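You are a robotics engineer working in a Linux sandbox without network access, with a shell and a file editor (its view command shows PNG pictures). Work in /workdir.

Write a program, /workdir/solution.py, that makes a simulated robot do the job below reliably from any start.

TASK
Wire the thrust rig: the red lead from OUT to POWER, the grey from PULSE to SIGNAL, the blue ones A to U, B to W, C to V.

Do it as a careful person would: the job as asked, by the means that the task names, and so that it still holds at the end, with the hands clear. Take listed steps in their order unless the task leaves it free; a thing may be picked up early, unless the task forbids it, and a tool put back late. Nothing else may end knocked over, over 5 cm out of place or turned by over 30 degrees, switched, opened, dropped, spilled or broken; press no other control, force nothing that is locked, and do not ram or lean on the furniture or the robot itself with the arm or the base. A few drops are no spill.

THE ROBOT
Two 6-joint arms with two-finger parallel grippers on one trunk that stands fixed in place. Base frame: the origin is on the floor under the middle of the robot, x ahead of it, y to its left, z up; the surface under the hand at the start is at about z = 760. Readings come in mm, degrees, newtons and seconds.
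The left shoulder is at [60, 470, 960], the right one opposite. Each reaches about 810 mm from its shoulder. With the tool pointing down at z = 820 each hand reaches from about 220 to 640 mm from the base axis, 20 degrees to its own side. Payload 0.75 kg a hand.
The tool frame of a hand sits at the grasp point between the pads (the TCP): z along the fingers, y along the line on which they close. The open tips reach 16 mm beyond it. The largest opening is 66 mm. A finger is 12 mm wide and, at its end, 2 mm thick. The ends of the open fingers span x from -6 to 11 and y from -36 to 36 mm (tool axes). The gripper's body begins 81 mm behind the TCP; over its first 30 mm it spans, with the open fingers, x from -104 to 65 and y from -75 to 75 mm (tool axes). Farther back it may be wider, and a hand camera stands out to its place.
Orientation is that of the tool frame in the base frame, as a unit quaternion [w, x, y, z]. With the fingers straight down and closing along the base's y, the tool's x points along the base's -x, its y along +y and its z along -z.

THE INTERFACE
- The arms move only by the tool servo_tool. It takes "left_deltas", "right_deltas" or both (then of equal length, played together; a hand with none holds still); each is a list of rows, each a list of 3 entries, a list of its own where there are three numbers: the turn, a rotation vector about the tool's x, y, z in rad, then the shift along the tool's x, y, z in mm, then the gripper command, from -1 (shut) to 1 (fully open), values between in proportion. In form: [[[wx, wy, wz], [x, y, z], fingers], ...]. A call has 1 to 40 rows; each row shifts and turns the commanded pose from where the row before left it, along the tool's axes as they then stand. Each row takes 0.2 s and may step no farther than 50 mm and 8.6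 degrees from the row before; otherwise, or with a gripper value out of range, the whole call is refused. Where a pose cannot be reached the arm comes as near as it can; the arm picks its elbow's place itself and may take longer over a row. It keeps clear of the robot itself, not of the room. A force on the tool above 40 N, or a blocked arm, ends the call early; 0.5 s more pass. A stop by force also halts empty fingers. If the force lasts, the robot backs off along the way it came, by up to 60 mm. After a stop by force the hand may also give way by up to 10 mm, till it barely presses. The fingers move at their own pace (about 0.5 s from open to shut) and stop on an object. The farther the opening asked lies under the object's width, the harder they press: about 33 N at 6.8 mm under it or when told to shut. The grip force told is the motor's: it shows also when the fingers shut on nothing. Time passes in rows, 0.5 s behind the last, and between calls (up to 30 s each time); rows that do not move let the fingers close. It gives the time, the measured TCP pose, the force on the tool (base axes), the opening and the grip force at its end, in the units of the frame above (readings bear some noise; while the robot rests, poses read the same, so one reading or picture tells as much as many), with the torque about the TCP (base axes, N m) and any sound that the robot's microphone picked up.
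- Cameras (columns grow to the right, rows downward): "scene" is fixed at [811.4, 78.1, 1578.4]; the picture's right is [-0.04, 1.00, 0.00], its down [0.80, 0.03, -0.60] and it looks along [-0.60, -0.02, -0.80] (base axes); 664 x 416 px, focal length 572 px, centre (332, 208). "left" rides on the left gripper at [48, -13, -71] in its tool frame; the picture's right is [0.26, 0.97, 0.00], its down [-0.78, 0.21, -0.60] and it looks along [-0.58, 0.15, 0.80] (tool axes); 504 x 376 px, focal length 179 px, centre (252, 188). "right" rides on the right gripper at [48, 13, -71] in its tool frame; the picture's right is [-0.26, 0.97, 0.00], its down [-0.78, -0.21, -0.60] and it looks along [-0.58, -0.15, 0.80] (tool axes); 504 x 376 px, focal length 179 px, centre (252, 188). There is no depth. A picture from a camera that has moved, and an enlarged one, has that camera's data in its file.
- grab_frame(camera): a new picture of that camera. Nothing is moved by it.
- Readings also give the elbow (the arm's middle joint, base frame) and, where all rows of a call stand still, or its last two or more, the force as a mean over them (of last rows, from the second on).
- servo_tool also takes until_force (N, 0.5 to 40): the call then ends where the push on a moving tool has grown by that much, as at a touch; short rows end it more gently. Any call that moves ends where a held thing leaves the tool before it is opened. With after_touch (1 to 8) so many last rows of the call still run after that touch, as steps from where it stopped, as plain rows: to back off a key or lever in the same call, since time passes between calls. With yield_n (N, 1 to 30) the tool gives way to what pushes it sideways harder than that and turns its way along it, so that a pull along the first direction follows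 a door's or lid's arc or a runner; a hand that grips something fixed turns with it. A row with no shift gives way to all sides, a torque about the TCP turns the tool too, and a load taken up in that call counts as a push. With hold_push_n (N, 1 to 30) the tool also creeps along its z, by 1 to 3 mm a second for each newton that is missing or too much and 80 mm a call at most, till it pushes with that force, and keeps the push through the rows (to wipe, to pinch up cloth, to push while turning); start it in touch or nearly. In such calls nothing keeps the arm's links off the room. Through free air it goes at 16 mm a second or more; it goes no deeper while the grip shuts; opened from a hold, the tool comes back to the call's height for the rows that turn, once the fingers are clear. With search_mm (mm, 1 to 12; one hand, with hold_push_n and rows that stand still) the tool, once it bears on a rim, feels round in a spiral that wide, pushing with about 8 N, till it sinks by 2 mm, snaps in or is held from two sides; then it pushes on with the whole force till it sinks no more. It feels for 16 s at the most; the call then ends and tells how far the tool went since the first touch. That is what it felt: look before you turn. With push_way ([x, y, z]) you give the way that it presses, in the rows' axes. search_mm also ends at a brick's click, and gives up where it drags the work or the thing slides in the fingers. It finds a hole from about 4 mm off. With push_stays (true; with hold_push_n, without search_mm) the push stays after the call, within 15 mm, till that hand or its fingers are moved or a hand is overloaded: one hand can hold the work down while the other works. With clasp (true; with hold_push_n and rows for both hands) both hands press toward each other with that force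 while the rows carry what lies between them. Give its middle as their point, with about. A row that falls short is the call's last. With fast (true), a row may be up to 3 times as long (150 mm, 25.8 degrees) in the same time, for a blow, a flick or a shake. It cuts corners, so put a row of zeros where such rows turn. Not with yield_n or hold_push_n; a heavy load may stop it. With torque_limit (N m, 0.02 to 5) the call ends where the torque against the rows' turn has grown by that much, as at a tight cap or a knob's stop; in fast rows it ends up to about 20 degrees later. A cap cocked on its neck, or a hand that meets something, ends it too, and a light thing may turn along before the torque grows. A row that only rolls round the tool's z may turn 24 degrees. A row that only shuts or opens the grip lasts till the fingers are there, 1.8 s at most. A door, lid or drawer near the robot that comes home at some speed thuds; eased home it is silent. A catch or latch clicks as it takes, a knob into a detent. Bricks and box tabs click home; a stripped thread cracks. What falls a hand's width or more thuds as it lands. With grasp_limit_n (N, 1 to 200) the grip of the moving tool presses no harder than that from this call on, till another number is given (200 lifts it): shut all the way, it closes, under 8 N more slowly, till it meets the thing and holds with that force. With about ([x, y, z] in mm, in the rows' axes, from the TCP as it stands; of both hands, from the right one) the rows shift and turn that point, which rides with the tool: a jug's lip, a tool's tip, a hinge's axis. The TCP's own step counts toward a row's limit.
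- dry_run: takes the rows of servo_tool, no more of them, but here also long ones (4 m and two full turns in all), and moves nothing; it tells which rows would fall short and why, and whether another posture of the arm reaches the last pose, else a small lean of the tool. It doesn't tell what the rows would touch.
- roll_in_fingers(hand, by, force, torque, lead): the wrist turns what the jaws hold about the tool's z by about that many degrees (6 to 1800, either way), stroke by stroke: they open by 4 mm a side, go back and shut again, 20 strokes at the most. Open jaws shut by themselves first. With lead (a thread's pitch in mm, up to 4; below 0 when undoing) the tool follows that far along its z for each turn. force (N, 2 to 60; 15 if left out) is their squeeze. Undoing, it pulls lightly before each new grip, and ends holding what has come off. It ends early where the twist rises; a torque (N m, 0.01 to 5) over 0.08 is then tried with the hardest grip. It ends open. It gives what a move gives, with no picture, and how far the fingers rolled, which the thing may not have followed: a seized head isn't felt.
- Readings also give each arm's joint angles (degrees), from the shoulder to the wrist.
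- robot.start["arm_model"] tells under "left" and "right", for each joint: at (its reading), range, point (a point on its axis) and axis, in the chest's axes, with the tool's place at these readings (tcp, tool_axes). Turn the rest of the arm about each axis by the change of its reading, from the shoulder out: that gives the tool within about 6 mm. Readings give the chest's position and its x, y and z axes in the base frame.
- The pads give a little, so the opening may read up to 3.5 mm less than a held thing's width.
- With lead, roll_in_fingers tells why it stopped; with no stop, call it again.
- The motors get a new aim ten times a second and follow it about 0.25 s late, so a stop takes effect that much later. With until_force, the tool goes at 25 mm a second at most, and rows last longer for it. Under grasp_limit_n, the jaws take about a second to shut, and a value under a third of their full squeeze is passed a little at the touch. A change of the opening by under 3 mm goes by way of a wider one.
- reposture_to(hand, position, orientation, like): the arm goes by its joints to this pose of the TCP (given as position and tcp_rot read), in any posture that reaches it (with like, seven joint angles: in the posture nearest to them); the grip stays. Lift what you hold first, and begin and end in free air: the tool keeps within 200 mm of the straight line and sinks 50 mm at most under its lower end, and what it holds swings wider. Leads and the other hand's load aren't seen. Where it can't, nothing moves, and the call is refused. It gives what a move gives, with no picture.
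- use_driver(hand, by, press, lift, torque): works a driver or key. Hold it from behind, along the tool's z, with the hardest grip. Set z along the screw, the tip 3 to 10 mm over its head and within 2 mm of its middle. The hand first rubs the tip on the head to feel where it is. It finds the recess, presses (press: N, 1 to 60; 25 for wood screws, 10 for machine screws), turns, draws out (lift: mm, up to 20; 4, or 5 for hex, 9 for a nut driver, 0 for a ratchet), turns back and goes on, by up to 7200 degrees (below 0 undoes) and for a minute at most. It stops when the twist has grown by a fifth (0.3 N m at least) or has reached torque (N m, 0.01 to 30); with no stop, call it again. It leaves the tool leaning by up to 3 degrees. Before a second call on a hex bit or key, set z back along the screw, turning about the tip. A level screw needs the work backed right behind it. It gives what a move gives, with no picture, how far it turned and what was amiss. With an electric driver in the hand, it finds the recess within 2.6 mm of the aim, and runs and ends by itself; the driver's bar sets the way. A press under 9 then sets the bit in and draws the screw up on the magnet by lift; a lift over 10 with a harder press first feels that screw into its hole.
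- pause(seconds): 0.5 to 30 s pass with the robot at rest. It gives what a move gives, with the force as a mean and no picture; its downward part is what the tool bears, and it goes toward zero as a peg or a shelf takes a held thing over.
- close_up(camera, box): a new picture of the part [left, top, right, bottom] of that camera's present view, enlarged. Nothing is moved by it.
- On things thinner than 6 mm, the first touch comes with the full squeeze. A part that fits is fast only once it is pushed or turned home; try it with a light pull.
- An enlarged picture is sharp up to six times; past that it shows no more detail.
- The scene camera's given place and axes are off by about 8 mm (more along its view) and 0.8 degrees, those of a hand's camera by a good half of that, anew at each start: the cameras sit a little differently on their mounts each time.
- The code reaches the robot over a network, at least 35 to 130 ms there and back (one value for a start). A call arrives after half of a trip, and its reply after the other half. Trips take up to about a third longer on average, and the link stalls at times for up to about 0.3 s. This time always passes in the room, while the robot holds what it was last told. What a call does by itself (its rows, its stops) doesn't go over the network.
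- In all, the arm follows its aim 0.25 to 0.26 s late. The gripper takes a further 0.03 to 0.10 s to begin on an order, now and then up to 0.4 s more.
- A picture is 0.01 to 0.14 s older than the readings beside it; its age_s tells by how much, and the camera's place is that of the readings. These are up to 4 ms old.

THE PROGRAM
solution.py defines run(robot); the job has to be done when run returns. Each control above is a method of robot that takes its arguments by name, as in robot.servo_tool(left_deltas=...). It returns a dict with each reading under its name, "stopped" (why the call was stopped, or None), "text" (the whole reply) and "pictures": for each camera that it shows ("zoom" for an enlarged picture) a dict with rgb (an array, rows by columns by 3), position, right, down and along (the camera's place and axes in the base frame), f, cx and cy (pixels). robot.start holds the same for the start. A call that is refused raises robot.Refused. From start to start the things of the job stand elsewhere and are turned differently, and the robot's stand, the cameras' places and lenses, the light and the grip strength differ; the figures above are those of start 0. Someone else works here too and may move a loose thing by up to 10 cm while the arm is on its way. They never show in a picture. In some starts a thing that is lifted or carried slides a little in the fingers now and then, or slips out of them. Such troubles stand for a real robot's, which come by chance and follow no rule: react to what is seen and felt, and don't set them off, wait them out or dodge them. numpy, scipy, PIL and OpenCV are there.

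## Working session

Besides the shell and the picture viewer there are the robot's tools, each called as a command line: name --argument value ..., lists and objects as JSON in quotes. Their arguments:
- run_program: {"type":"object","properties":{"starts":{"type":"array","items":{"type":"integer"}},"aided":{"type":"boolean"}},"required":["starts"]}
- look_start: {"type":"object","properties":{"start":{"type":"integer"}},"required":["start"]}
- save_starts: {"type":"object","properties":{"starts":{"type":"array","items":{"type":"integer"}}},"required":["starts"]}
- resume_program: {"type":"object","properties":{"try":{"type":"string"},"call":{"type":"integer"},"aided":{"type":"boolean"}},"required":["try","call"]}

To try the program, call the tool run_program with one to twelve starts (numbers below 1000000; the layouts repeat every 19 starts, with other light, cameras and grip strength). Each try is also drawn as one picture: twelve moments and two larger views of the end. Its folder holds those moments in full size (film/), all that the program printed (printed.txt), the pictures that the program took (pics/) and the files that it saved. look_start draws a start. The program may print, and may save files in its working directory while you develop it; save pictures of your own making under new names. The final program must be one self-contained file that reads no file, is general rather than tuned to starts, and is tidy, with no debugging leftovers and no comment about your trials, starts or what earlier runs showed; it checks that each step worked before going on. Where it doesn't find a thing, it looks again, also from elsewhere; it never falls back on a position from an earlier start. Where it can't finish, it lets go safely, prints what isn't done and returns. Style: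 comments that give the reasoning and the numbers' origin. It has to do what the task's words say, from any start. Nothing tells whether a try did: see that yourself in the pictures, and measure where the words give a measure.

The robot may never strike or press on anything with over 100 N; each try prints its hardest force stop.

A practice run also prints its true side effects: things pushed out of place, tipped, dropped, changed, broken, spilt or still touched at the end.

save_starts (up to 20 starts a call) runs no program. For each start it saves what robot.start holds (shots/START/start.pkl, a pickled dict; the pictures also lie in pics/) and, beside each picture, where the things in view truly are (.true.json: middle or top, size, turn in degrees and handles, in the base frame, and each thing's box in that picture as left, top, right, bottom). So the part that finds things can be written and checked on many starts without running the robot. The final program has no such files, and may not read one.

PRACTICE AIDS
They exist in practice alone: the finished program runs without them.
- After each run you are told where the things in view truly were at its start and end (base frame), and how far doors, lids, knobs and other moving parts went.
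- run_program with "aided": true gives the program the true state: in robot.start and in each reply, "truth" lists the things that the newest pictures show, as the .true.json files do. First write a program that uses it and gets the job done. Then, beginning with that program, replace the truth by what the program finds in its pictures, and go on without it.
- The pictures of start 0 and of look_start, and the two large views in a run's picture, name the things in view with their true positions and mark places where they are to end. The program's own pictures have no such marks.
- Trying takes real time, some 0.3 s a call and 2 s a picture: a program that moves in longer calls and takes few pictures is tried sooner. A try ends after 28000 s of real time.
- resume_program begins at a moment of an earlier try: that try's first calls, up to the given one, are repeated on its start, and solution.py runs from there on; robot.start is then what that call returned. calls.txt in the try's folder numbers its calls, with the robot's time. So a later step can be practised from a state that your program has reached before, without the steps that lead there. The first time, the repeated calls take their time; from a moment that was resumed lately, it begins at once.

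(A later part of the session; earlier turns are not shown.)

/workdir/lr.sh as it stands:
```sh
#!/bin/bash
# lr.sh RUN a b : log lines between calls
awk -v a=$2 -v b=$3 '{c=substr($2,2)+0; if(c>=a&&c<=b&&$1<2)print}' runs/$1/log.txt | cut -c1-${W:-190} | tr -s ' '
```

```bash
cd /workdir && cat src/10_head.py src/40_plug.py src/78_insert.py
```

```text
"""Wire the thrust rig with two soft, poorly calibrated arms.

The hand cameras first find the row of sockets, whose rings then serve to calibrate both arms. From there
on the program surveys the table, does one thing and surveys it again: it presses in a plug that stands
out, moves a loose lead to where it will not tangle, or puts the next plug in, lead by lead in the task's
order. A plug counts as in once it has been heard to snap and for as long as the surveys show it home.

Units are mm, N and radians unless a name or comment says degrees.
"""
import collections
import contextlib
import functools
import itertools

import cv2
import numpy as np
from scipy import ndimage, sparse
from scipy.sparse import csgraph
from scipy.spatial import cKDTree
from scipy.spatial.transform import Rotation

DEG = np.pi / 180
UP = np.array([0.0, 0.0, 1.0])
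TABLE_Z = 760.0

# The rig, measured in rectified pictures: four boxes screwed down in one row, their fronts in one
# plane. Each socket: its colour and its place along the row, leftwards from A.
SOCKETS = {
    "OUT": ("red", 245.0), "PULSE": ("grey", 155.0), "POWER": ("red", 84.0), "SIGNAL": ("grey", 42.0),
    "A": ("blue", 0.0), "B": ("blue", -42.0), "C": ("blue", -84.0),
    "U": ("blue", -151.0), "V": ("blue", -195.0), "W": ("blue", -239.0),
}
LEADS = (("OUT", "POWER"), ("PULSE", "SIGNAL"), ("A", "U"), ("B", "W"), ("C", "V"))  # left socket first
SOCKET_HEIGHT = 35.0
RING_RADIUS = 8.2
HOLE_RADIUS = 3.3


class Trouble(Exception):
    """A step did not work; the message says what was seen."""


class Stopped(Trouble):
    """The robot ended a move early."""


def unit(v):
    v = np.asarray(v, float)
    return v / np.maximum(np.linalg.norm(v, axis=-1, keepdims=True), 1e-12)


def turn(vector):
    """The matrix of a rotation vector."""
    return cv2.Rodrigues(np.asarray(vector, float))[0]


def turn_vector(matrix):
    return cv2.Rodrigues(matrix)[0].ravel()


def cross(a, b):
    """np.cross without its overhead, which would dominate the kinematics."""
    return a[..., [1, 2, 0]] * b[..., [2, 0, 1]] - a[..., [2, 0, 1]] * b[..., [1, 2, 0]]


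def wrap(angle):
    return (angle + np.pi) % (2 * np.pi) - np.pi


def hand_axes(yaw, pitch, roll=0.0):
    """Tool axes of a hand whose camera looks towards yaw, its fingers pitched that way from straight down."""
    return turn(UP * yaw) @ turn([roll, 0, 0]) @ turn([0, -pitch, 0]) @ np.diag([-1.0, 1.0, -1.0])
# ---------------------------------------------------------------------------------------------------
# Plugs in pictures
# ---------------------------------------------------------------------------------------------------

# A plug, measured in enlarged pictures. Its frame sits in the middle of the shoulder that comes to lie
# against the box, x along the pin. Behind the square body a round boot leads into the cable.
BODY_LENGTH = 25.0
BODY_HALF = 6.5
BOOT_LENGTH = 9.0
PIN_LENGTH = {"red": 10.5, "grey": 14.5, "blue": 12.5}
PIN_RADIUS = {"red": 3.0, "grey": 1.8, "blue": 2.0}


def plug_solids(length=BODY_LENGTH, half=BODY_HALF, rounding=1.3, boot=BOOT_LENGTH, thick=4.5, thin=2.9):
    """Corner points of the plug's two convex parts, the body and the boot."""
    signs = np.array(list(itertools.product((-1, 1), repeat=3)))
    body = [signs * (np.array([length / 2, half, half]) - rounding * (1 - way)) for way in unit(signs[1:] + 1)]
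    around = np.arange(12) * 30 * DEG
    rims = [np.column_stack([np.full(12, x), radius * np.cos(around), radius * np.sin(around)])
            for x, radius in ((-length, thick), (-length - boot, thin))]
    return np.vstack(body) - [length / 2, 0, 0], np.vstack(rims)


SOLIDS = plug_solids()


def ramp(value, zero, one):
    return np.clip((value - zero) / (one - zero), 0, 1)


def likeness(rgb, colour):
    """From 0 to 1, how much each pixel looks like a lead of this colour. Ratios of the channels are used
    since exposure varies: blue to red is about 0.55 on the wood, 1.05 on grey and over 2 on blue."""
    r, g, b = np.moveaxis(np.log(np.asarray(rgb, np.float32) + 8), -1, 0)
    if colour == "red":
        return ramp(r - g, 0.45, 0.7) * ramp(g - b, 0.55, 0.35)
    if colour == "blue":
        return ramp(b - r, 0.3, 0.55) * ramp(b - g, 0.1, 0.25)
    return (ramp(b - r, -0.33, -0.17) * ramp(b - r, 0.42, 0.28) * ramp(np.abs(g - (r + b) / 2), 0.2, 0.1)
            * ramp(g, np.log(55), np.log(85)))


class Plug:
    """A plug's pose. support is the share of its outline that the pictures bore out."""

    def __init__(self, colour, place, axes, support=0.0):
        self.colour, self.place, self.axes, self.support = colour, np.array(place, float), np.array(axes), support
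        self.socket = self.mate = self.cable = None
        self.traced = False

    def at(self, along):
        return self.place + np.multiply.outer(along, self.axes[:, 0])

    @property
    def middle(self):
        return self.at(-BODY_LENGTH / 2)

    @property
    def tip(self):
        return self.at(PIN_LENGTH[self.colour])

    @property
    def tail(self):
        return self.at(-BODY_LENGTH - BOOT_LENGTH)

    @property
    def heading(self):
        return np.arctan2(self.axes[1, 0], self.axes[0, 0])

    def carried(self, shift, spin):
        return Plug(self.colour, shift + spin @ self.place, spin @ self.axes, self.support)

    def distance(self, points):
        """Roughly how far points are from the plug. Height counts little, as the views leave it unsure."""
        beyond = np.abs((points - self.place) @ self.axes + [16, 0, 0]) - [16, BODY_HALF, BODY_HALF]
        return np.linalg.norm(np.maximum(beyond, 0) * [1, 1, 0.3], axis=-1)

    def outline(self, view):
        """Points every millimetre along the silhouette in a view, and its outward normals in the picture."""
        solids = [solid @ self.axes.T + self.place for solid in SOLIDS]
        hulls = []
        for solid in solids:
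            corners = solid[cv2.convexHull(view.project(solid).astype(np.float32), returnPoints=False).ravel()]
            pixels = view.project(corners)
            sides = np.roll(pixels, -1, 0) - pixels
            hulls.append((corners, pixels, np.linalg.norm(sides, axis=1), unit(sides[:, ::-1] * [1, -1])))
        scale = view.f / max((self.middle - view.place) @ view.axes[:, 2], 10.0)
        points, normals = [], []
        for (corners, _, lengths, outwards), (_, other, _, other_outwards) in zip(hulls, hulls[::-1]):
            ends = np.cumsum(lengths)
            marks = np.arange(scale / 2, min(ends[-1], 200 * scale), scale)
            side = np.searchsorted(ends, marks)
            back = ((ends[side] - marks) / lengths[side])[:, None]
            along = back * corners[side] + (1 - back) * np.roll(corners, -1, 0)[side]
            free = ((view.project(along)[:, None] - other) * other_outwards).sum(2).max(1) > 0.7 * scale
            points.append(along[free])
            normals.append(outwards[side][free])
        return np.vstack(points), np.vstack(normals), scale


def find_edges(view, colour, points, normals, scale, reach):
    """For each outline point, how many mm outwards the plug's colour ends, and how clearly (0 to 1)."""
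    steps = np.arange(-reach - 1.2, reach + 1.21, 0.15)
    pixels = view.project(points)[:, None] + normals[:, None] * (steps * scale)[:, None]
    along = normals[:, None, ::-1] * [1, -1] * 0.35 * scale
    seen = np.mean([cv2.remap(view.rgb, (pixels + k * along).astype(np.float32), None, cv2.INTER_LINEAR,
                              borderMode=cv2.BORDER_REPLICATE) for k in (-1, 0, 1)], 0)
    seen = ndimage.gaussian_filter1d(seen, 1.5, axis=1)
    like = likeness(seen, colour)
    change = np.linalg.norm(np.sqrt(seen[:, 10:-6]) - np.sqrt(seen[:, 6:-10]), axis=2)
    inner, outer = np.maximum(like[:, :-16], like[:, 3:-13]), like[:, 16:]
    strength = change * inner * (1 - (0.6 if colour == "grey" else 0.9) * outer)
    steps = steps[8:-8]
    best = (strength * np.exp(-0.5 * (steps / reach) ** 2)).argmax(1)
    rows = np.arange(len(best))
    near = np.clip(best[:, None] + np.arange(-3, 4), 0, len(steps) - 1)
    weights = strength[rows[:, None], near] ** 2 + 1e-9
    clear = ramp(strength[rows, best], 0.15, 0.6) * view.inside(pixels[:, len(steps) // 2], 3)
    return (steps[near] * weights).sum(1) / weights.sum(1), clear


def fit_plug(guess, views, spread, reaches=(4, 3, 2, 1.5, 1, 1), hidden=None):
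    """Pull a plug's outline onto the edges in the views. spread tells how far the guess may be off: along
    the plug's axes at its middle (mm), then about them (degrees). hidden(view, points) marks covered points."""
    plug = Plug(guess.colour, guess.place, guess.axes)
    stiffness = 1 / (np.array(spread) * ([1] * 3 + [DEG] * 3)) ** 2
    for reach in reaches:
        moved = np.r_[guess.axes.T @ (plug.middle - guess.middle), turn_vector(guess.axes.T @ plug.axes)]
        normal, pull, borne = np.diag(stiffness), -stiffness * moved, []
        for view in views:
            points, normals, scale = plug.outline(view)
            shown = view.inside(view.project(points), 3)
            if hidden:
                shown &= ~hidden(view, points)
            if shown.sum() < 8:
                continue
            points, normals = points[shown], normals[shown]
            offsets, clear = find_edges(view, plug.colour, points, normals, scale, reach)
            slopes = np.column_stack([((view.project(points + 0.1 * axis) - view.project(points)) * normals).sum(1)
                                      for axis in guess.axes.T]) / (0.1 * scale)
            jac = np.hstack([slopes, cross((points - plug.middle) @ guess.axes, slopes)])
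            weights = clear / (1 + (offsets / (0.35 * reach)) ** 2) / 0.5 ** 2
            normal += (jac.T * weights) @ jac
            pull = pull + (jac.T * weights) @ offsets
            borne.extend(clear * (np.abs(offsets) < 0.6))
        step = np.linalg.solve(normal, pull)
        middle = plug.middle + guess.axes @ step[:3]
        plug.axes = turn(guess.axes @ step[3:]) @ plug.axes
        plug.place = middle + plug.axes[:, 0] * BODY_LENGTH / 2
        plug.support = float(np.sum(borne) / max(len(borne), 30))
    return plug


def lying_plug(colour, middle, heading):
    axes = turn(UP * heading)
    return Plug(colour, middle + axes[:, 0] * BODY_LENGTH / 2, axes)


def outside_gap(view, points):
    """Which points near a held plug a finger may hide. The camera sits to one side and looks through the
    gap, which widens from the pads to about 21 mm at 35 mm behind the TCP."""
    eye, local = (view.place - view.tcp) @ view.tool, (points - view.tcp) @ view.tool
    passing = eye[1] + (local[:, 1] - eye[1]) * (-35 - eye[2]) / (local[:, 2] - eye[2])
    return (np.sign(eye[1]) * passing > 10.5) | (np.sign(eye[1]) * local[:, 1] > 5)


def fit_held(view, guess):
    """Where a plug now sits in the fingers. It can only tip or slide between the pads, and a fit that allows
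    much of that has to be borne out clearly better than one that allows little."""
    fits = [fit_plug(guess, [view], spread, reaches, outside_gap) for spread, reaches in (
        ([0.5, 0.7, 0.5, 0.5, 4, 0.5], (2.5, 2, 1.5, 1, 1)), ([3, 0.7, 1.5, 0.5, 12, 0.7], (6, 5, 4, 3, 2, 1.5, 1, 1)))]
    plug = fits[fits[1].support > fits[0].support + 0.08]
    # Seen from one side only, the outline comes out 0.3 mm too near and 0.4 mm too high (against a plug in its socket).
    return plug.carried(plug.axes @ [0, 0.3 * view.arm.sign, -0.4], np.eye(3))


def pin_offset(view, plug, hole, face):
    """How far a held plug's pin is from where it is thought to be, from its silhouette on the socket's ring;
    None where too little of it shows. face: the two directions in the box's front."""
    steps = np.arange(-7.5, 7.6, 0.25)
    flat = np.stack(np.meshgrid(steps, steps), -1).reshape(-1, 2)
    radii = np.linalg.norm(flat, axis=1)
    points = hole + flat[(radii > PIN_RADIUS[plug.colour] + 1.5) & (radii < RING_RADIUS - 0.7)] @ face
    seen = view.sample(points[None])[0]
    eye = (view.place - plug.tip) @ plug.axes
    rays = unit(points - view.place) @ plug.axes
    between_fingers = (np.abs((points - plug.tip) @ plug.axes[:, 1]) < 5.5) & ~outside_gap(view, points)
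    over_body = eye[2] - rays[:, 2] / rays[:, 0] * (eye[0] + PIN_LENGTH[plug.colour]) > BODY_HALF
    shown = between_fingers & over_body
    above = shown & ((points - hole) @ plug.axes[:, 2] > 0)
    if above.sum() < 50:
        return None
    ring = np.median(seen[above], 0)
    # Shade only dims the ring a little; the metal has another hue, or mirrors the dark box.
    other = np.maximum(ramp(np.linalg.norm(unit(seen) - unit(ring), axis=1), 0.1, 0.25),
                       ramp(seen.sum(1) / ring.sum(), 0.65, 0.45))[shown]
    rays, radius = rays[shown], PIN_RADIUS[plug.colour]
    shifts = np.array(list(itertools.product([0], np.arange(-3, 3.1, 0.15), np.arange(-3, 3.1, 0.2))))
    ends = shifts - [radius + 0.3, 0, 0] - eye  # the middle of the pin's rounded end
    along_ray = ends @ rays.T
    back = np.minimum((along_ray * rays[:, 0] - ends[:, :1]) / (1 - rays[:, 0] ** 2), 0)
    gaps = (ends ** 2).sum(1)[:, None] + 2 * back * ends[:, :1] + back ** 2 - (along_ray + back * rays[:, 0]) ** 2
    outside = np.sqrt(np.maximum(gaps, 0)) - radius
    area = ramp(outside, 0.15, -0.15) @ (2 * other - 1) * 0.25 ** 2
    spill = (np.abs(outside - 0.9) < 0.5) @ other * 0.25 ** 2
    best = np.argmax(area - spill - 0.1 * (shifts ** 2).sum(1))
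    PIN_STATS[:] = area[best], spill[best]  # DBG
    likely = np.all(np.abs(shifts[best]) < [1, 1.7, 2.7])  # the pads centre a plug; what is farther off is a finger
    return plug.axes @ shifts[best] if likely and area[best] > 3 + 2 * spill[best] else None
# ---------------------------------------------------------------------------------------------------
# Putting a plug in
# ---------------------------------------------------------------------------------------------------

HELD_WIDTH = (10.3, 13.3)  # the 13 mm body reads 11.8 between the soft pads; with a cable beside it, more
PRESS_FORCES = ((17, 22, 26), (20, 25, 29), (24, 28, 31))  # a straight pin snaps home at 15 to 22 N
WIGGLE = ((0, 1), (0, 3), (3.5, 1.5), (3.5, -1), (0, -2.5), (-3.5, -1), (-3.5, 1.5), (0, 1))  # about 1 N a mm


class Insertion:
    """A held plug on its way into a socket. held is its pose in the tool frame; places are those of the pin's
    tip, from the hole along the rig's axes."""

    def __init__(self, body, rig, arm, held, name, roll):
        self.body, self.rig, self.arm, self.held = body, rig, arm, held
        self.hole, self.axes, self.pin = rig.socket(name), along_frame(rig.axes[:, 0], roll), PIN_LENGTH[held.colour]
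        self.misses, self.nose_up = [], NOSE_UP
        self.name = name  # DBG

    def tip(self):
        return (self.held.carried(*self.arm.pose()).tip - self.hole) @ self.rig.axes

    def lined_up(self, tip):
        tool = self.axes @ turn([0, -self.nose_up, 0]) @ self.held.axes.T
        return self.hole + self.rig.axes @ tip - tool @ self.held.tip, tool

    def with_wrist(self, q, tip):
        """Angles that put the pin's tip there, with the last three joints as in q."""
        arm, q, lever = self.arm, q.copy(), self.held.at(self.pin - max(0, tip[0]))
        goal = self.hole + self.rig.axes @ np.r_[min(0, tip[0]), tip[1:]]
        for _ in range(4):
            tcp, tool = arm.pose(q)
            jac = arm.jacobian(arm.true_joints(q), tcp + tool @ lever)[:3, :3]
            q[:3] += np.linalg.solve(jac, goal - tcp - tool @ lever)
        return q

    def advance(self, tips, step, free=False):
        """Only the first three joints move: they keep their direction, so their friction stays put."""
        self.body.move({self.arm: [self.with_wrist(self.arm.q, tip) for tip in np.atleast_2d(tips)]}, step, free=free)
        log(1, "advance", np.atleast_2d(tips)[-1], 0, "->", self.tip(), turn_vector(self.axes.T @ self.held.carried(*self.arm.pose()).axes) / DEG, self.arm.force, "wiggle" * (np.ndim(tips) > 1))  # DBG

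    def see_held(self):
        """Find where the plug now sits in the fingers; it may have slid or tipped."""
        view = self.body.look(self.arm, self.held.carried(*self.arm.pose()).at(-12), 20)
        guess = self.held.carried(view.tcp, view.tool)
        seen = fit_held(view, guess)
        keep("held", v=view, g=guess, f=seen)  # DBG
        log(1, "held", (seen.tip - guess.tip) @ guess.axes, turn_vector(guess.axes.T @ seen.axes) / DEG, seen.support, self.arm.width)  # DBG
        self.held = seen.carried(-view.tool.T @ view.tcp, view.tool.T)

    def take_aim(self):
        """Bring the pin to 5 mm before the hole, look, and return where across the face to go on."""
        body, arm = self.body, self.arm
        body.slide(arm, [self.lined_up([-23, 0, 2])], 12)
        self.see_held()
        # The wrist is set so that the pin is straight when it is deep in, where it would otherwise jam.
        body.move({arm: self.with_wrist(arm.reach(*self.lined_up([self.pin - 4, 0, 0])), [-15, 0, 0])}, 5)
        self.advance([-8.5, 0, 0], 3, free=True)
        self.advance([-5, 0, 0], 2, free=True)
        view = body.look(arm, self.hole, 14)
        offset = pin_offset(view, self.held.carried(view.tcp, view.tool), self.hole, self.rig.axes[:, 1:].T)
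        keep("near", v=view, g=self.held.carried(view.tcp, view.tool), name=self.name)  # DBG
        log(1, "pin", None if offset is None else offset @ self.rig.axes, PIN_STATS)  # DBG
        if offset is not None:
            self.held = self.held.carried(view.tool.T @ np.clip(0.9 * offset, -2, 2), np.eye(3))
            self.nose_up = NOSE_UP - offset @ self.axes[:, 2] / (BODY_LENGTH + self.pin)  # for a further attempt
        # The likeliest place of the hole, given how many mm the pin's place is in doubt and where it has
        # already stubbed. A pin finds its hole from about a millimetre off.
        places = np.stack(np.meshgrid(*[np.arange(-4, 4.1, 0.2)] * 2), -1)
        chance = (1 + ((places / (1.1 if offset is None else 0.5) / [0.8, 1.2]) ** 2).sum(2) / 4) ** -2.5
        for miss in self.misses:
            chance *= 1 - 0.85 * np.exp(-((places - miss) ** 2).sum(2) / 2)
        return places.reshape(-1, 2)[ndimage.gaussian_filter(chance, 2).argmax()]

    def enter(self, aim):
        """Feel for the hole there; returns whether the pin is in it."""
        for short in (-3, -1.2):
            self.advance(np.r_[short, aim], 2, free=True)
        before = self.tip()
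        self.advance(np.r_[4, aim], 1.5)
        self.misses.append(0.7 * before[1:] + 0.3 * self.tip()[1:])  # a stubbed pin skids less than the hand
        if self.tip()[0] < 2.8:  # pushed to all sides in turn, a pin that is on the hole's chamfer slides in
            self.advance([np.r_[6, aim + aside] for aside in WIGGLE], 2.5)
        if self.tip()[0] > 0.8:  # a stretched arm may trail by 4 mm even in the hole, so only going on tells
            self.advance(np.r_[8, aim], 2)
        return self.tip()[0] > 3.0

    def push(self, aim, rounds=PRESS_FORCES):
        """On to the end, and ever harder till it snaps. A pin that is levered in its bore jams; once it is
        deep enough to stay by itself, letting go for a moment takes that strain out."""
        with contextlib.suppress(Stopped):
            self.advance(np.r_[self.pin - 1, aim], 3)
        for forces in rounds:
            with contextlib.suppress(Stopped):
                for force in forces:
                    self.body.press(self.arm, self.hole, force * self.rig.axes[:, 0])
                    log(1, "advance", np.r_[self.pin + 1, aim], force, "->", self.tip(), turn_vector(self.axes.T @ self.held.carried(*self.arm.pose()).axes) / DEG, self.arm.force, self.body.heard)  # DBG
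                    if self.snapped():
                        break
            if self.snapped() or self.tip()[0] < 6.5 or forces is rounds[-1]:
                return
            log(0, "REGRIP", self.name)  # DBG
            self.regrip()

    def regrip(self):
        """Take the plug anew as it stands in the socket. If it had tipped in the fingers, they would meet the
        box before it is home; so they go back to their usual place on it."""
        body, arm = self.body, self.arm
        plug = Plug(self.held.colour, self.hole + min(0, self.tip()[0] - self.pin) * self.axes[:, 0], self.axes)
        q = arm.solve(*Grasp(plug.at(-14) - 2 * self.axes[:, 2], self.axes, 20 * DEG, 19, 0).pose())
        body.grip(arm, 19)
        if q is not None:
            log(1, "regrip by", (arm.pose(q)[0] + arm.pose(q)[1] @ PAD - arm.pose()[0] - arm.pose()[1] @ PAD) @ self.axes, turn_vector(arm.pose(q)[1] @ arm.pose()[1].T) @ self.axes / DEG)  # DBG
            body.move({arm: q}, 4, free=False)
            log(1, "regrip off", -(arm.pose(q)[0] + arm.pose(q)[1] @ PAD - arm.pose()[0] - arm.pose()[1] @ PAD) @ self.axes, -turn_vector(arm.pose(q)[1] @ arm.pose()[1].T) @ self.axes / DEG)  # DBG
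        body.grip(arm, 0)
        tcp, tool = arm.pose()
        self.held = plug.carried(-tool.T @ tcp, tool.T)
        self.check_grip()

    def check_grip(self):
        if self.arm.width < HELD_WIDTH[0]:
            raise Trouble("the plug has slipped from the fingers")

    def snapped(self):
        """A plug snaps as it comes home and pops as it is drawn out."""
        return self.body.heard.rfind("snap") > self.body.heard.rfind("pop")

    def run(self):
        """Up to seven tries to find the hole and two to get through it; after that a new grasp does better."""
        entries, self.body.heard = 0, ""
        for _ in range(7):
            self.check_grip()
            try:
                if self.tip()[0] > -8:
                    keep("near", v=self.body.look(self.arm, self.hole, 14), g=self.held.carried(*self.arm.pose()), name=self.name + " miss")  # DBG
                    self.advance(np.r_[-8, self.tip()[1:]], 4)
                aim = self.take_aim()
                if self.enter(aim):
                    entries += 1
                    self.misses.pop()
                    self.push(aim)
            except Stopped:
                log(0, "TROUBLE stopped in row 0 (x hand): the force on the tool passed")  # DBG
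                self.misses.clear()
            if self.snapped():
                log(0, "SEATED", self.name, _)  # DBG
                return
            if entries == 2:
                break
        raise Trouble("the plug does not go in")
```

```bash
cd /workdir && cat src/60_survey.py; cat viz.py nv.py ed.py
```

```text
# ---------------------------------------------------------------------------------------------------
# The leads on the table, from several views
# ---------------------------------------------------------------------------------------------------

COLOURS = ("red", "grey", "blue")
PLUG_COUNT = {"red": 2, "grey": 2, "blue": 6}
CABLE_RADIUS = 1.9
CABLE_LENGTH = 312.0  # from boot to boot, as traced in pictures

# The space in front of and beside the boxes, cut into cells (rig frame).
GRID_CORNER = np.array([-250.0, -490.0, -SOCKET_HEIGHT - 3.5])
GRID_CELL = np.array([2.0, 2.0, 2.5])
GRID_SHAPE = (160, 530, 34)


def pixel_values(image, pixels):
    return ndimage.map_coordinates(image, pixels.T[::-1], order=1, output=np.float32)


def behind_boxes(eye, points):
    """Which points (rig frame) one of the boxes hides from the eye."""
    with np.errstate(divide="ignore", invalid="ignore"):
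        crossings = (BOXES + [[-2], [2]] - eye) / (points - eye)[:, None, None]
    enters, leaves = crossings.min(2).max(2), crossings.max(2).min(2)
    return ((enters < leaves) & (enters < 1)).any(1)


def evidence(view):
    """Six channels from 0 to 1: red, grey, blue, not behind a finger, thin, too bright to tell."""
    free = ~behind_fingers(view, 2.0)
    red, grey, blue = (likeness(view.rgb, colour) * free for colour in COLOURS)
    # The varnish's sheen is greyish too, but stays warmer than a lead until its red channel is full;
    # what is that white speaks neither for grey nor against it.
    r, _, b = np.moveaxis(view.rgb.astype(np.float32), -1, 0)
    grey *= ramp((b + 8) / (r + 8), 0.78, 0.88)
    white = grey * ramp(r, 243, 251)
    level = cv2.blur(r, (2, 2))
    thin = ramp(cv2.morphologyEx(level, cv2.MORPH_TOPHAT, np.ones((11, 11))) / (level + 8), 0.1, 0.2)
    picture = np.dstack([red, grey - white, blue, free, thin, white]).astype(np.float32)
    return np.maximum(picture, 0.5 * cv2.dilate(picture, np.ones((3, 3))))  # poses are a pixel off


def carve_level(rig, pictures, level):
    """For each colour, how surely each cell at one height holds a lead: all views that see the cell have to
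    agree. That removes glare and whatever else only looks like a lead from one side."""
    corner, maps = GRID_CORNER + GRID_CELL * [0, 0, level], {}
    for view, picture in pictures.items():
        lens = np.array([[view.f, 0, view.centre[0]], [0, view.f, view.centre[1]], [0, 0, 1]]) @ view.axes.T
        plane = np.column_stack([(rig.axes * GRID_CELL)[:, 1::-1], rig.world(corner) - view.place])
        maps[view] = cv2.warpPerspective(picture, lens @ plane, GRID_SHAPE[1::-1],
                                         flags=cv2.INTER_LINEAR | cv2.WARP_INVERSE_MAP)
    rows, columns = np.nonzero(sum(np.maximum(np.maximum(m[..., 0], m[..., 1]), m[..., 2]) for m in maps.values()) > 1)
    local = corner + np.column_stack([rows, columns, 0 * rows]) * GRID_CELL
    beside = local[:, 0] > -2
    yes, no = np.zeros((2, 3, len(local)))
    for view, seen_there in maps.items():
        *likes, seen, thin, white = seen_there[rows, columns].T
        # Beyond the table's edge all is grey; there only what is thin and brighter than its ground counts.
        likes[1] *= np.maximum(thin, local[:, 0] > TABLE_FRONT + 0.6 * (corner[2] + SOCKET_HEIGHT))
        weight = ramp(np.linalg.norm(local - rig.local(view.place), axis=1), 560, 480)
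        weight[beside] *= ~behind_boxes(rig.local(view.place), local[beside])
        yes += weight * likes
        no += weight * (seen - np.maximum(likes, 0.8 * np.max(likes, 0)))  # another lead may lie in front
        no[1] -= 0.9 * weight * np.minimum(white, seen - likes[1])
    # Grey cannot be told from the boxes' tops, nor from the motor's stand.
    yes *= box_distance(local, BOXES) > 2
    yes[1] *= box_distance(local * [1, 1, 0], BOXES) > 4
    yes[1] *= (box_distance(local, BOXES[3:]) > 30) & (local[:, 1] > -300)
    sure = np.zeros((3,) + GRID_SHAPE[:2], np.float32)
    sure[:, rows, columns] = ramp(yes / (yes + no + 1e-6), 0.55, 0.9) * ramp(yes, 1.2, 2.0)
    return sure


def carve(rig, views):
    pictures = {view: evidence(view) for view in views}
    return dict(zip(COLOURS, np.stack([carve_level(rig, pictures, level) for level in range(GRID_SHAPE[2])], -1)))


def centre_points(volume):
    """Points about 3 mm apart along the middle of whatever fills the volume (rig frame), and which of them
    are sure. The faint ones, where the views disagree by a little, only serve to bridge gaps."""
    blur = (0.7, 0.7, 1.2)
    smooth = ndimage.gaussian_filter(volume, blur, mode="constant")
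    ridge = (smooth > 0.06) & (smooth >= ndimage.maximum_filter(smooth, (1, 1, 5)))
    cells = np.argwhere(ridge & (smooth > 0.8 * ndimage.maximum_filter(smooth, (3, 3, 5))))
    cells = cells[np.argsort(-smooth[tuple(cells.T)])]
    around = np.array(list(itertools.product((-1, 0, 1), (-1, 0, 1), range(-2, 3))))
    near = np.clip(cells[:, None] + around, 0, np.array(GRID_SHAPE) - 1)
    weights = smooth[tuple(np.moveaxis(near, -1, 0))] ** 2
    points = GRID_CORNER + GRID_CELL * (near * weights[..., None]).sum(1) / weights.sum(1, keepdims=True)
    kept = np.ones(len(points), bool)
    for k, crowd in enumerate(cKDTree(points * [1, 1, 0.5]).query_ball_point(points * [1, 1, 0.5], 2.4)):
        if kept[k]:
            kept[crowd] = False
            kept[k] = True
    return points[kept], smooth[tuple(cells[kept].T)] > 0.25


def plug_pattern():
    """Places round a level plug's middle, with weights: for the body and the boot, against what is round."""
    parts = ((1.0, (-10, -6, -2, 2, 6, 10), (-4.5, 0, 4.5)), (0.2, (-15, -17), (-2, 0, 2)),
             (0.3, (-22, -26, -30, -34, -38), (0,)), (-0.25, (-10, -5, 0, 5, 10), (-9.5, 9.5)),
             (-0.15, (-18, -22), (-7, 7)), (-0.25, (16, 19), (-5, -3, 3, 5)), (-0.2, (22, 26, 30, 34, 38), (0,)))
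    return np.array([(x, y, 0, weight / len(xs) / len(ys)) for weight, xs, ys in parts for x in xs for y in ys])


def plug_guesses(volume):
    """Middles (rig frame) and headings of what is as thick as a plug and shaped like one, best first."""
    cells = np.argwhere(ndimage.uniform_filter(volume, (5, 5, 1)) > 0.7)
    cells = cells[(cells[:, 2] >= 4) & (cells[:, 2] % 2 == 0)]  # level 4 is the middle of a lying plug
    pattern, headings = plug_pattern(), np.arange(36) * 10 * DEG
    scores = np.zeros((len(cells), len(headings)))
    for k, heading in enumerate(headings):
        places = cells[:, None] + pattern[:, :3] @ turn(UP * heading).T / GRID_CELL
        scores[:, k] = ndimage.map_coordinates(volume, places.T, order=1).T @ pattern[:, 3] - 0.006 * cells[:, 2]
    middles, best, guesses = GRID_CORNER + cells * GRID_CELL, scores.max(1), []
    while len(guesses) < 12 and len(best) and best.max() > 0.85:
        k = best.argmax()
        guesses.append((middles[k], headings[scores[k].argmax()]))
        offsets = np.abs((middles - middles[k]) @ turn(UP * guesses[-1][1]))
        best[(offsets[:, 0] < 22) & (offsets[:, 1] < 11) & (offsets[:, 2] < 21)] = 0
    return guesses


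def trace_cables(points, sure, plugs):
    """The smoothest way along the points from each plug's boot to each other's: {(i, j): (cost, path)};
    (i, i) is as much of a plug's cable as can be followed safely. The search runs over links between points,
    so that it can charge for the bend from link to link and go straight on where cables cross."""
    ends = np.array([plug.at(-BODY_LENGTH - np.array([1.0, BOOT_LENGTH])) for plug in plugs]).reshape(-1, 3)
    nodes = np.vstack([ends, points])
    flat = nodes * [1, 1, 0.6]  # heights are less sure than places
    tree = cKDTree(flat)
    links = tree.query_pairs(26.0, output_type="ndarray")
    links = links[((links >= len(ends)) | (links % 2 == 1)).all(1)]
    links = links[np.linalg.norm(flat[links[:, 0]] - flat[links[:, 1]], axis=1) > 5]
    links = np.vstack([np.arange(len(ends)).reshape(-1, 2), links])
    lengths = np.linalg.norm(flat[links[:, 0]] - flat[links[:, 1]], axis=1)
    along = np.linspace(flat[links[:, 0]], flat[links[:, 1]], 7)[1:-1]
    astray = sum(share * ramp(near.query(along)[0], 1.8, 3.2).mean(0)
                 for share, near in ((0.75, tree), (0.25, cKDTree(flat[np.r_[[True] * len(ends), sure]]))))
    astray[:len(plugs)] = 0
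    costs = lengths * (0.01 + 0.8 * astray) + 0.4 * np.maximum(lengths - 11, 0)
    reverse = len(links)
    links, costs = np.vstack([links, links[:, ::-1]]), np.tile(costs, 2)
    ways = unit(flat[links[:, 1]] - flat[links[:, 0]])
    leaves, reaches = (sparse.csr_matrix((np.ones(len(links)), (np.arange(len(links)), links[:, k])),
                                         shape=(len(links), len(nodes))) for k in (0, 1))
    before, after = (reaches @ leaves.T).nonzero()
    bends = np.arccos(np.clip((ways[before] * ways[after]).sum(1), -1, 1))
    gentle = bends < 75 * DEG
    graph = sparse.csr_matrix(((costs[after] + 12 * bends ** 2)[gentle], (before[gentle], after[gentle])),
                              shape=(len(links),) * 2)
    totals, previous = csgraph.dijkstra(graph, indices=np.arange(len(plugs)), return_predecessors=True)
    spans = np.linalg.norm(nodes[links[:, 1]] - nodes[links[:, 0]], axis=1)
    runs = np.tile(spans, (len(plugs), 1)) * (previous >= 0)  # from the boot to each link's end, by doubling
    back = np.where(previous >= 0, previous, np.arange(len(links)))
    for _ in range(7):
        runs, back = runs + np.take_along_axis(runs, back, 1), np.take_along_axis(back, back, 1)

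    def way_to(i, link):
        path = [nodes[links[link, 1]]]
        while previous[i, link] >= 0:
            path.append(nodes[links[link, 0]])
            link = previous[i, link]
        return np.array(path[::-1])

    traces, opposite = {}, np.roll(np.arange(len(links)), reverse)
    for i in range(len(plugs)):
        traces[i, i] = 0, way_to(i, np.argmax(np.where((totals[i] < 25) & (runs[i] < CABLE_LENGTH), runs[i], -1)))
    # Where a cable touches itself the smoothest way is a short cut. So the ways from both ends may meet in
    # any link, and their sum has to be as long as a cable.
    for i, j in itertools.combinations(range(len(plugs)), 2):
        excess = runs[i] + runs[j, opposite] - spans - CABLE_LENGTH
        through = totals[i] + totals[j, opposite] + 25 * np.log1p((excess / 15) ** 2)
        link = through.argmin()
        if through[link] < np.inf:
            path = np.vstack([way_to(i, link), way_to(j, opposite[link])[-3::-1]])
            traces[i, j], traces[j, i] = (through[link], path), (through[link], path[::-1])
    return traces


def path_lengths(path):
    return np.r_[0, np.cumsum(np.linalg.norm(np.diff(path, axis=0), axis=1))]


def pairings(items):
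    """All ways to pair the items off; of an odd number, one stays single."""
    if len(items) < 2:
        return [[]]
    ways = [[(items[0], mate)] + rest for mate in items[1:] for rest in pairings([k for k in items[1:] if k != mate])]
    return ways + (pairings(items[1:]) if len(items) % 2 else [])


def resample(path, along=None):
    """The points at these distances along a path; by default one every 3 mm."""
    lengths = path_lengths(path)
    along = np.linspace(0, lengths[-1], int(lengths[-1] / 3) + 1) if along is None else along
    return np.stack([np.interp(along, lengths, path[:, k]) for k in range(3)], -1)


class Survey:
    """What lies where. plugs: all that were found, each with its socket, its mate and its cable's path as
    far as it has them. points: places along all cables."""

    def __init__(self, rig, views, filled):
        self.rig, self.views, self.plugs = rig, views, []
        self.clouds = {}  # DBG
        masks = {view: behind_fingers(view, 2.0) for view in views}
        self.hidden = lambda view, points: ((pixel_values(masks[view], view.project(points)) > 0)
                                            | behind_boxes(rig.local(view.place), rig.local(points) - [3, 0, 0]))
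        points = []
        for colour, volume in carve(rig, views).items():
            plugs = self.find_plugs(colour, volume, filled)
            cloud, sure = centre_points(volume)
            cloud = rig.world(cloud)
            self.clouds[colour] = cloud[sure]  # DBG
            cable = np.all([plug.distance(cloud) > 2 for plug in plugs] + [np.ones_like(sure)], 0)
            if plugs:
                self.pair(plugs, cloud[cable], sure[cable])
            cloud = cloud[cable & sure]
            points += [plug.cable for k, plug in enumerate(plugs) if plug.mate not in plugs[:k]]
            # The cloud has phantoms between parallel cables, so it counts only if the traces are not complete.
            if sum(plug.traced for plug in plugs) < PLUG_COUNT[colour]:
                points.append(cloud[cKDTree(np.vstack(points + [np.zeros(3)])).query(cloud)[0] > 5])
            self.plugs += plugs
        self.points = np.vstack(points)

    def fit(self, guess, spread):
        views = sorted(self.views, key=lambda view: np.linalg.norm(view.place - guess.middle))[:5]
        return fit_plug(guess, views, spread, (3, 2, 2, 1.5, 1.5), self.hidden)

    def holds_plug(self, name):
        """Whether the space before a socket has its plug's colour: over 0.7 of it if so, else under 0.25."""
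        colour, along = SOCKETS[name]
        core = self.rig.world([[x, along + y, 0] for x in (-10, -14, -18, -22) for y in (-3, 0, 3)])
        shown = {view: view.inside(view.project(core)) & ~self.hidden(view, core) for view in self.views}
        seen = np.concatenate([likeness(view.sample([core])[0], colour)[shown[view]] for view in self.views])
        return seen.sum() >= 0.45 * len(seen)

    def find_plugs(self, colour, volume, filled):
        rig, plugs = self.rig, []
        for name in SOCKETS:
            if name in filled and SOCKETS[name][0] == colour and self.holds_plug(name):
                # It went in at some roll, and a tug on its cable may have drawn it out by a few millimetres.
                guesses = [Plug(colour, rig.socket(name) - out * rig.axes[:, 0], rig.axes @ turn([roll * DEG, 0, 0]))
                           for out in (0, 6) for roll in (0, -30, 30)]
                best = max((self.fit(guess, [4, 0.7, 0.7, 15, 1, 1]) for guess in guesses), key=lambda fit: fit.support)
                plugs.append(best if best.support > 0.3 else guesses[0])
                plugs[-1].socket = name
        loose = []
        for middle, heading in plug_guesses(volume):
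            plug = self.fit(lying_plug(colour, rig.world(middle), heading + rig.yaw), [3, 3, 4, 5, 8, 10])
            if plug.support < 0.5:  # a metal pin can pass for a grey cable
                flipped = self.fit(lying_plug(colour, plug.middle, plug.heading + np.pi), [3, 3, 4, 5, 8, 10])
                plug = flipped if flipped.support > plug.support + 0.15 else plug
            support = plug.support
            if plug.middle[2] < rig.table + BODY_HALF + 2 and np.abs(plug.axes[2, :2]).max() < 9 * DEG:
                # As good as flat on the table, which is surer than what the pictures say of height and tilt.
                plug = lying_plug(colour, np.r_[plug.middle[:2], rig.table + BODY_HALF], plug.heading)
            plug.support = support
            loose.append(plug)
        # A plug that few views see leaves phantoms in the air along their rays, so what lies low counts more.
        for plug in sorted(loose, key=lambda plug: plug.middle[2] / 100 - plug.support):
            apart = all(np.linalg.norm(plug.middle - other.middle) > (21 if other.socket else 11) for other in plugs)
            if plug.support > 0.3 and apart:
                plugs.append(plug)
        self.rejected = getattr(self, "rejected", []) + [p for p in loose if p not in plugs[:PLUG_COUNT[colour]]]  # DBG
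        return plugs[:PLUG_COUNT[colour]]

    def pair(self, plugs, points, sure):
        """Which plugs share a cable: the pairing whose traces are smooth, as long as a cable, and leave no
        cable over. Plugs that were put in as a pair are taken to be one unless the pictures clearly object."""
        traces = trace_cables(points, sure, plugs)

        def cost(pairing):
            total, gaps = 0.0, np.full(len(points), np.inf)
            for i, j in pairing:
                total -= 100 * ((plugs[i].socket, plugs[j].socket) in LEADS)
                if (i, j) not in traces:
                    total += 200
                    continue
                bends, path = traces[i, j]
                total += min(bends, 200)
                gaps = np.minimum(gaps, cKDTree(path).query(points)[0])
            return total + 0.5 * (gaps[sure] > 9).sum()

        ranked = sorted(pairings(list(range(len(plugs)))), key=cost)
        self.margin = cost(ranked[1]) - cost(ranked[0]) if len(ranked) > 1 else np.inf  # DBG
        mates = dict(ranked[0] + [pair[::-1] for pair in ranked[0]])
        for k, plug in enumerate(plugs):
            plug.mate = plugs[mates[k]] if k in mates else None
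            bends, path = traces.get((k, mates.get(k)), (np.inf, None))
            plug.traced = bends < 200 and abs(path_lengths(path)[-1] - CABLE_LENGTH) < 35
            plug.cable = resample(path if plug.traced else traces[k, k][1])
            plug.bends = traces.get((k, mates.get(k)), [0])[0]  # DBG
from lib import *
from mont import mont
import glob
def last(s): return sorted(glob.glob(f'runs/*_start{s}'))[-1]
def draw(v,*plugs,text=None):
    im=v.rgb[...,::-1].copy()
    for p,c in zip(plugs,itertools.cycle([(0,255,0),(0,255,255),(255,0,255)])):
        if p is None:continue
        for u in v.project(p.outline(v)[0]):
            if v.inside(u):cv2.circle(im,tuple((u*8).round().astype(int)),8,c,-1,cv2.LINE_AA,3)
        if v.inside(v.project(p.tip)):cv2.circle(im,tuple(v.project(p.tip).round().astype(int)),3,c,1)
    if text:cv2.putText(im,str(text),(4,20),0,.7,(0,255,0),2)
    return im
def scene(run):
    K,arms=load(run);e=K['end'][-1]
    for k in arms:arms[k].errors=e['errors'][k]
    rig=Rig((arms['left'],arms['right']));rig.state=e['rig'];return K,arms,rig
def plan(S,text=''):
    rig=S.rig;x,y=np.meshgrid(np.arange(70,-226,-1.),np.arange(500,-490,-1.),indexing='ij');G=rig.world(np.stack([x,y,x*0-31],-1))
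    best=np.zeros(x.shape);im=np.zeros(x.shape+(3,))
    for v in S.views:
        px=v.project(G);w=v.inside(px)*(-unit(G-v.place)[...,2])*(pixel_values(behind_fingers(v,2),px.reshape(-1,2)).reshape(x.shape)==0);m=w>best;im[m]=v.sample(G)[m];best=np.maximum(best,w)
    im=np.ascontiguousarray(im[...,::-1].astype(np.uint8))
    P=lambda p:tuple(int(round(k)) for k in(500-rig.local(p)[1],70-rig.local(p)[0]))
    for c,pts in S.clouds.items():
        for p in pts:cv2.circle(im,P(p),1 if p[2]-rig.table>14 else 0,{'red':(255,255,255),'grey':(0,0,0),'blue':(0,255,255)}[c],-1)
    for p in S.plugs:
        cv2.arrowedLine(im,P(p.tail),P(p.tip),(0,160,0) if p.socket else (0,255,0),1,cv2.LINE_AA,tipLength=.2)
        if p.mate:cv2.line(im,P(p.middle),P(p.mate.middle),(255,0,255) if p.cable is not None else (0,0,0),1)
    cv2.putText(im,str(text),(4,20),0,.6,(0,255,0),2);return im
"""nv.py tag[,tag] run from to [run from to ...]: kept close views"""
import sys
from viz import *
A=sys.argv[2:];ims=[]
for run,a,b in zip(A[::3],A[1::3],A[2::3]):
    K,arms,rig=scene('runs/'+run)
    for h in sorted([h for t in sys.argv[1].split(',') for h in K.get(t,[]) if int(a)<=h['call']<=int(b)],key=lambda h:h['call']):
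        v=h['v'];im=draw(v,h.get('g'),h.get('f'),h.get('s'))
        for u in v.project(h['pts']) if 'pts' in h else ():cv2.circle(im,tuple(u.round().astype(int)),2,(0,255,0),-1)
        if 'name' in h:cv2.drawMarker(im,tuple(v.project(rig.socket(h['name'].split()[0])).round().astype(int)),(0,0,255),0,9)
        im=np.ascontiguousarray(im[::-1,::-1]);cv2.putText(im,'%s %d %s'%(run[9:],h['call'],h.get('name','')),(4,24),0,.8,(0,255,0),2);ims.append(im)
mont(ims[:12],'v/m.png',min(len(ims),4 if len(ims)>6 else 3),.7 if len(ims)>6 else .85)
def sub(f,a,b):
    f='/workdir/src/'+f;s=open(f).read();assert s.count(a)==1,(f,a,s.count(a));open(f,'w').write(s.replace(a,b))
def between(f,a,b,new):
    "replace from the start of a up to the start of b (None: the end)"
    f='/workdir/src/'+f;s=open(f).read();assert s.count(a)==1,(f,a,s.count(a));i=s.index(a);j=len(s) if b is None else s.index(b,i+1);open(f,'w').write(s[:i]+new+s[j:])
```

```bash
cd /workdir && W=170 ./lr.sh 031_start192 330 470 | head -90; python3 nv.py hover,held,near 031_start192 400 440
```

```text
1 [330 460s] advance [-3. 0. 0.] 0 -> [-2.5 1.22 -0.33] [ 0.38 -2.29 -0.74] [-11.1 12.7 2.1] 
1 [331 462s] advance [-1.2 0. 0. ] 0 -> [-0.31 -0.7 1.86] [ 0.21 -2.5 -0.68] [-13.3 14.8 1.8] 
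1 [332 463s] advance [4. 0. 0.] 0 -> [ 3.39 -0.57 -0.11] [ 0.35 -2.42 -0.34] [-14.5 16.6 3.7] 
1 [333 465s] advance [8. 0. 0.] 0 -> [ 4.64 -0.39 0.08] [ 0.2 -2.36 -0.05] [-13.4 11.8 5.1] 
1 [334 466s] advance [9.5 0. 0. ] 0 -> [ 6.05 -0.54 0.21] [ 0.16 -2.38 0.45] [-18.5 17.8 4.5] 
1 [335 468s] REPLY None {'heard': 'snap'}
1 [335 468s] advance [11.5 0. 0. ] 17 -> [11.09 -0.19 0.89] [-0.24 -2.92 0.04] [-8.6 -6.4 -3.9] snap
0 [335 468s] SEATED POWER 0
0 [363 487s] SURVEY m69 rss379 rOUT(-13,244,35.8|0 s0.70 L310/26) rPOWER(-13,83,35.9|-1 s0.78 L310/26) g(-152,334,6.5|-88 s0.69 L311/24) g(-79,341,6.5|-88 s0.66 L311/24) 
1 [363 487s] first end 0.00
0 [363 487s] PLUG SIGNAL [-152.29 334.4 ] cost 0.00 left pitch 20 open 26 pad [-13. -2.] lean 0 roll -14
1 [365 504s] hover [-0.2 -0.19 -0.28] 6.22 [1.24 1. ] 0.93
1 [367 506s] hover [-0.16 -0.2 0.01] 6.51 [1.53 1.79] 0.94
1 [368 508s] down [-0.05 -0.91 -0.78]
0 [370 510s] width 12.10
1 [374 520s] held [-0.36 0.09 0.39] [ 0.14 -2.56 -0.51] 0.95 12.10
1 [376 523s] advance [-8.5 0. 0. ] 0 -> [-6.82 0.02 -0.21] [ 0.76 -1.54 -1.18] [-11.7 13.4 3. ] 
1 [377 525s] advance [-5 0 0] 0 -> [-4.74 -1.07 0.07] [ 0.56 -1.66 -1.13] [-12.2 14.8 2.5] 
1 [378 525s] pin [ 0.01 -0.58 -0.48] [np.float64(12.088262304903862), np.float64(0.0)]
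1 [379 526s] advance [-3. 0. 0.] 0 -> [-3.7 -1.2 -0.01] [ 0.61 -1.76 -1.22] [ 1.9 -2.7 -6.1] 
1 [380 528s] advance [-1.2 0. 0. ] 0 -> [-0.68 0.25 0.08] [ 0.63 -1.8 -1.02] [-12. 14.6 2. ] 
1 [381 530s] advance [4. 0. 0.] 0 -> [ 2.98 -0.58 -0.28] [ 0.62 -1.86 -0.89] [-13.5 14.9 2. ] 
1 [382 531s] advance [8. 0. 0.] 0 -> [ 5.23 -0.72 -0.26] [ 0.48 -1.89 -0.77] [-9. 9.3 4.9] 
1 [383 533s] advance [13.5 0. 0. ] 0 -> [ 8.65 -0.72 -0.42] [ 0.11 -1.76 -0.21] [-18.4 16.8 4. ] 
1 [384 535s] advance [15.5 0. 0. ] 17 -> [10.88 -0.67 0.32] [ 0.32 -2.08 -1.01] [-15.8 -1.1 -4.8] 
1 [385 537s] REPLY None {'heard': 'snap'}
1 [385 537s] advance [15.5 0. 0. ] 22 -> [15.28 -0.83 1.47] [-0.06 -2.74 -1.62] [-10.6 -14.1 -3.9] snap
0 [385 537s] SEATED SIGNAL 0
0 [413 556s] SURVEY m70 rss381 rOUT(-13,244,35.8|0 s0.66 L310/30) rPOWER(-13,83,36.3|-1 s0.76 L310/30) gSIGNAL(-12,41,35.2|-1 s0.52 L310/0) g(-87,260,6.5|-116 s0.54 L0/0)
0 [413 556s] PLUG PULSE [-87.36 260.44] cost 0.48 left pitch 20 open 26 pad [-13. -2.] lean 0 roll 0
1 [415 573s] hover [-0.53 -2.13 -1.97] 4.53 [-3.79 0.2 ] 0.51
1 [417 575s] hover [-0.13 -1.57 -1.12] 5.38 [-1.52 0.48] 0.67
1 [418 577s] down [ 2.73 -0.66 -0.74]
0 [420 580s] width 12.10
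1 [424 589s] held [-0.19 0.29 -1.63] [ 0.14 2.08 -0.25] 0.63 12.10
1 [426 592s] advance [-8.5 0. 0. ] 0 -> [-10.29 0.19 -1.87] [ 1.17 -1.51 -1.85] [-11.7 10.8 2.7] 
1 [427 594s] advance [-5 0 0] 0 -> [-7.3 0.75 -0.82] [ 1.03 -1.7 -1.24] [-15. 13.4 3. ] 
1 [428 594s] pin None [np.float64(-0.06260277941431378), np.float64(0.0)]
1 [429 595s] advance [-3. 0. 0.] 0 -> [-4.87 2.42 -0.15] [ 0.99 -1.69 -0.48] [-14.8 13.1 5.3] 
1 [430 597s] advance [-1.2 0. 0. ] 0 -> [-1.2 1.76 0.11] [ 0.91 -1.94 0.22] [-14.9 14.3 5.2] 
1 [431 599s] advance [4. 0. 0.] 0 -> [ 4.91 1.48 -0.3 ] [ 0.66 -2.25 0.69] [-14.8 14.9 5.7] 
1 [432 600s] advance [8. 0. 0.] 0 -> [ 7.71 1.44 -0.32] [ 0.54 -2.46 1.03] [-16.3 14.9 5.4] 
1 [433 602s] advance [13.5 0. 0. ] 0 -> [10.67 0.39 -0.91] [ 0.48 -2.41 1.63] [-18.6 15.1 7.1] 
1 [434 604s] advance [15.5 0. 0. ] 17 -> [16.03 4.48 -0.49] [ 0.65 -2.79 1.51] [-15.6 0.3 -2.2] 
1 [435 605s] advance [15.5 0. 0. ] 22 -> [17.18 4.04 -0.17] [ 0.49 -2.95 1.45] [-19.4 -5.8 1. ] 
1 [436 607s] advance [15.5 0. 0. ] 26 -> [19.48 3.9 0.66] [ 0.33 -3.38 1.18] [-25.9 -5.8 0.8] 
0 [436 607s] REGRIP PULSE
1 [438 610s] regrip by [-9.76 -2.87 -0.39] [-0.22 6.97 -1.62]
1 [439 612s] regrip off [3.85 1.2 0.69] [-0.29 -0.42 0.16]
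1 [442 616s] advance [15.5 0. 0. ] 20 -> [19.13 2.31 0.61] [-0.19 -0.5 0.1 ] [-15.5 -7. -0.1] 
1 [443 618s] advance [15.5 0. 0. ] 25 -> [20.12 1.73 0.99] [-0.25 -0.69 -0.18] [-28.3 -1.5 -1.3] 
1 [444 620s] advance [15.5 0. 0. ] 29 -> [20.12 1.6 0.99] [-0.23 -0.7 -0.28] [-29.6 -4.2 -0.9] 
0 [444 620s] REGRIP PULSE
1 [446 622s] regrip by [-9.91 -3.09 -2.33] [0.34 1.52 0.1 ]
1 [447 624s] regrip off [-1.33 -0.43 -0.9 ] [ 0.18 -0.23 -0.3 ]
1 [450 628s] advance [15.5 0. 0. ] 24 -> [20.31 4.08 0.89] [ 0.15 -0.58 0.12] [-23.5 1. -1.1] 
1 [451 630s] advance [15.5 0. 0. ] 28 -> [25.71 3.98 3.22] [-0.35 -1.29 -0.05] [-24.5 -7. -3.7] 
1 [452 632s] advance [15.5 0. 0. ] 31 -> [25.75 3.41 3.24] [-0.45 -1.29 -0.11] [-32.3 -3.8 -0.2] 
1 [454 636s] advance [-8. 3.41 3.24] 0 -> [-6.18 2.76 4.17] [ 0.95 0.05 -2.49] [ 12.3 -13.1 -6.6] 
1 [456 637s] held [-5.64 0.06 -9.33] [ 0.04 14.98 -0.13] 0.45 12.10
1 [458 641s] advance [-8.5 0. 0. ] 0 -> [-6.94 0.12 -0.44] [ 0.89 -1.84 -1.42] [-9. 10.2 6. ] 
1 [459 642s] advance [-5 0 0] 0 -> [-4.14 -0.97 0.77] [ 0.8 -1.93 -1.46] [-9.5 10.9 4.7] 
1 [460 642s] pin None [np.float64(0.0), np.float64(0.0)]
1 [461 644s] advance [-3. 0. 0.] 0 -> [-2.42 0.27 0.15] [ 0.8 -1.92 -1.23] [-7.8 9. 4.7] 
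1 [462 645s] advance [-1.2 0. 0. ] 0 -> [-1.3 1.09 -0.25] [ 0.83 -1.94 -1.17] [-8. 8.8 5.6] 
1 [463 647s] advance [4. 0. 0.] 0 -> [ 4.75 -0.23 0.69] [ 0.45 -2.29 -0.95] [-9.9 9.7 3.9] 
1 [464 648s] advance [8. 0. 0.] 0 -> [ 8.04 -0.25 0.4 ] [ 0.3 -2.46 -0.77] [-8.4 7.2 5.1] 
1 [465 650s] advance [13.5 0. 0. ] 0 -> [10.32 -1.18 -0.55] [ 0.05 -2.66 -0.41] [-13.2 10.3 7.6] 
1 [466 651s] advance [15.5 0. 0. ] 17 -> [17.07 4.14 0.74] [ 0.73 -3.06 -0.59] [-10.4 2.8 -3.4] 
1 [467 653s] advance [15.5 0. 0. ] 22 -> [19.78 4.35 2.24] [ 0.56 -3.51 -0.66] [-16.9 -2.9 -2.3] 
1 [468 654s] advance [15.5 0. 0. ] 26 -> [21.79 3.93 2.81] [ 0.52 -3.73 -1.13] [-19.5 -6.8 -3.9] 
0 [468 654s] REGRIP PULSE
1 [470 657s] regrip by [-9.97 -3.22 -3.99] [-0.56 19.09 1.37]
```

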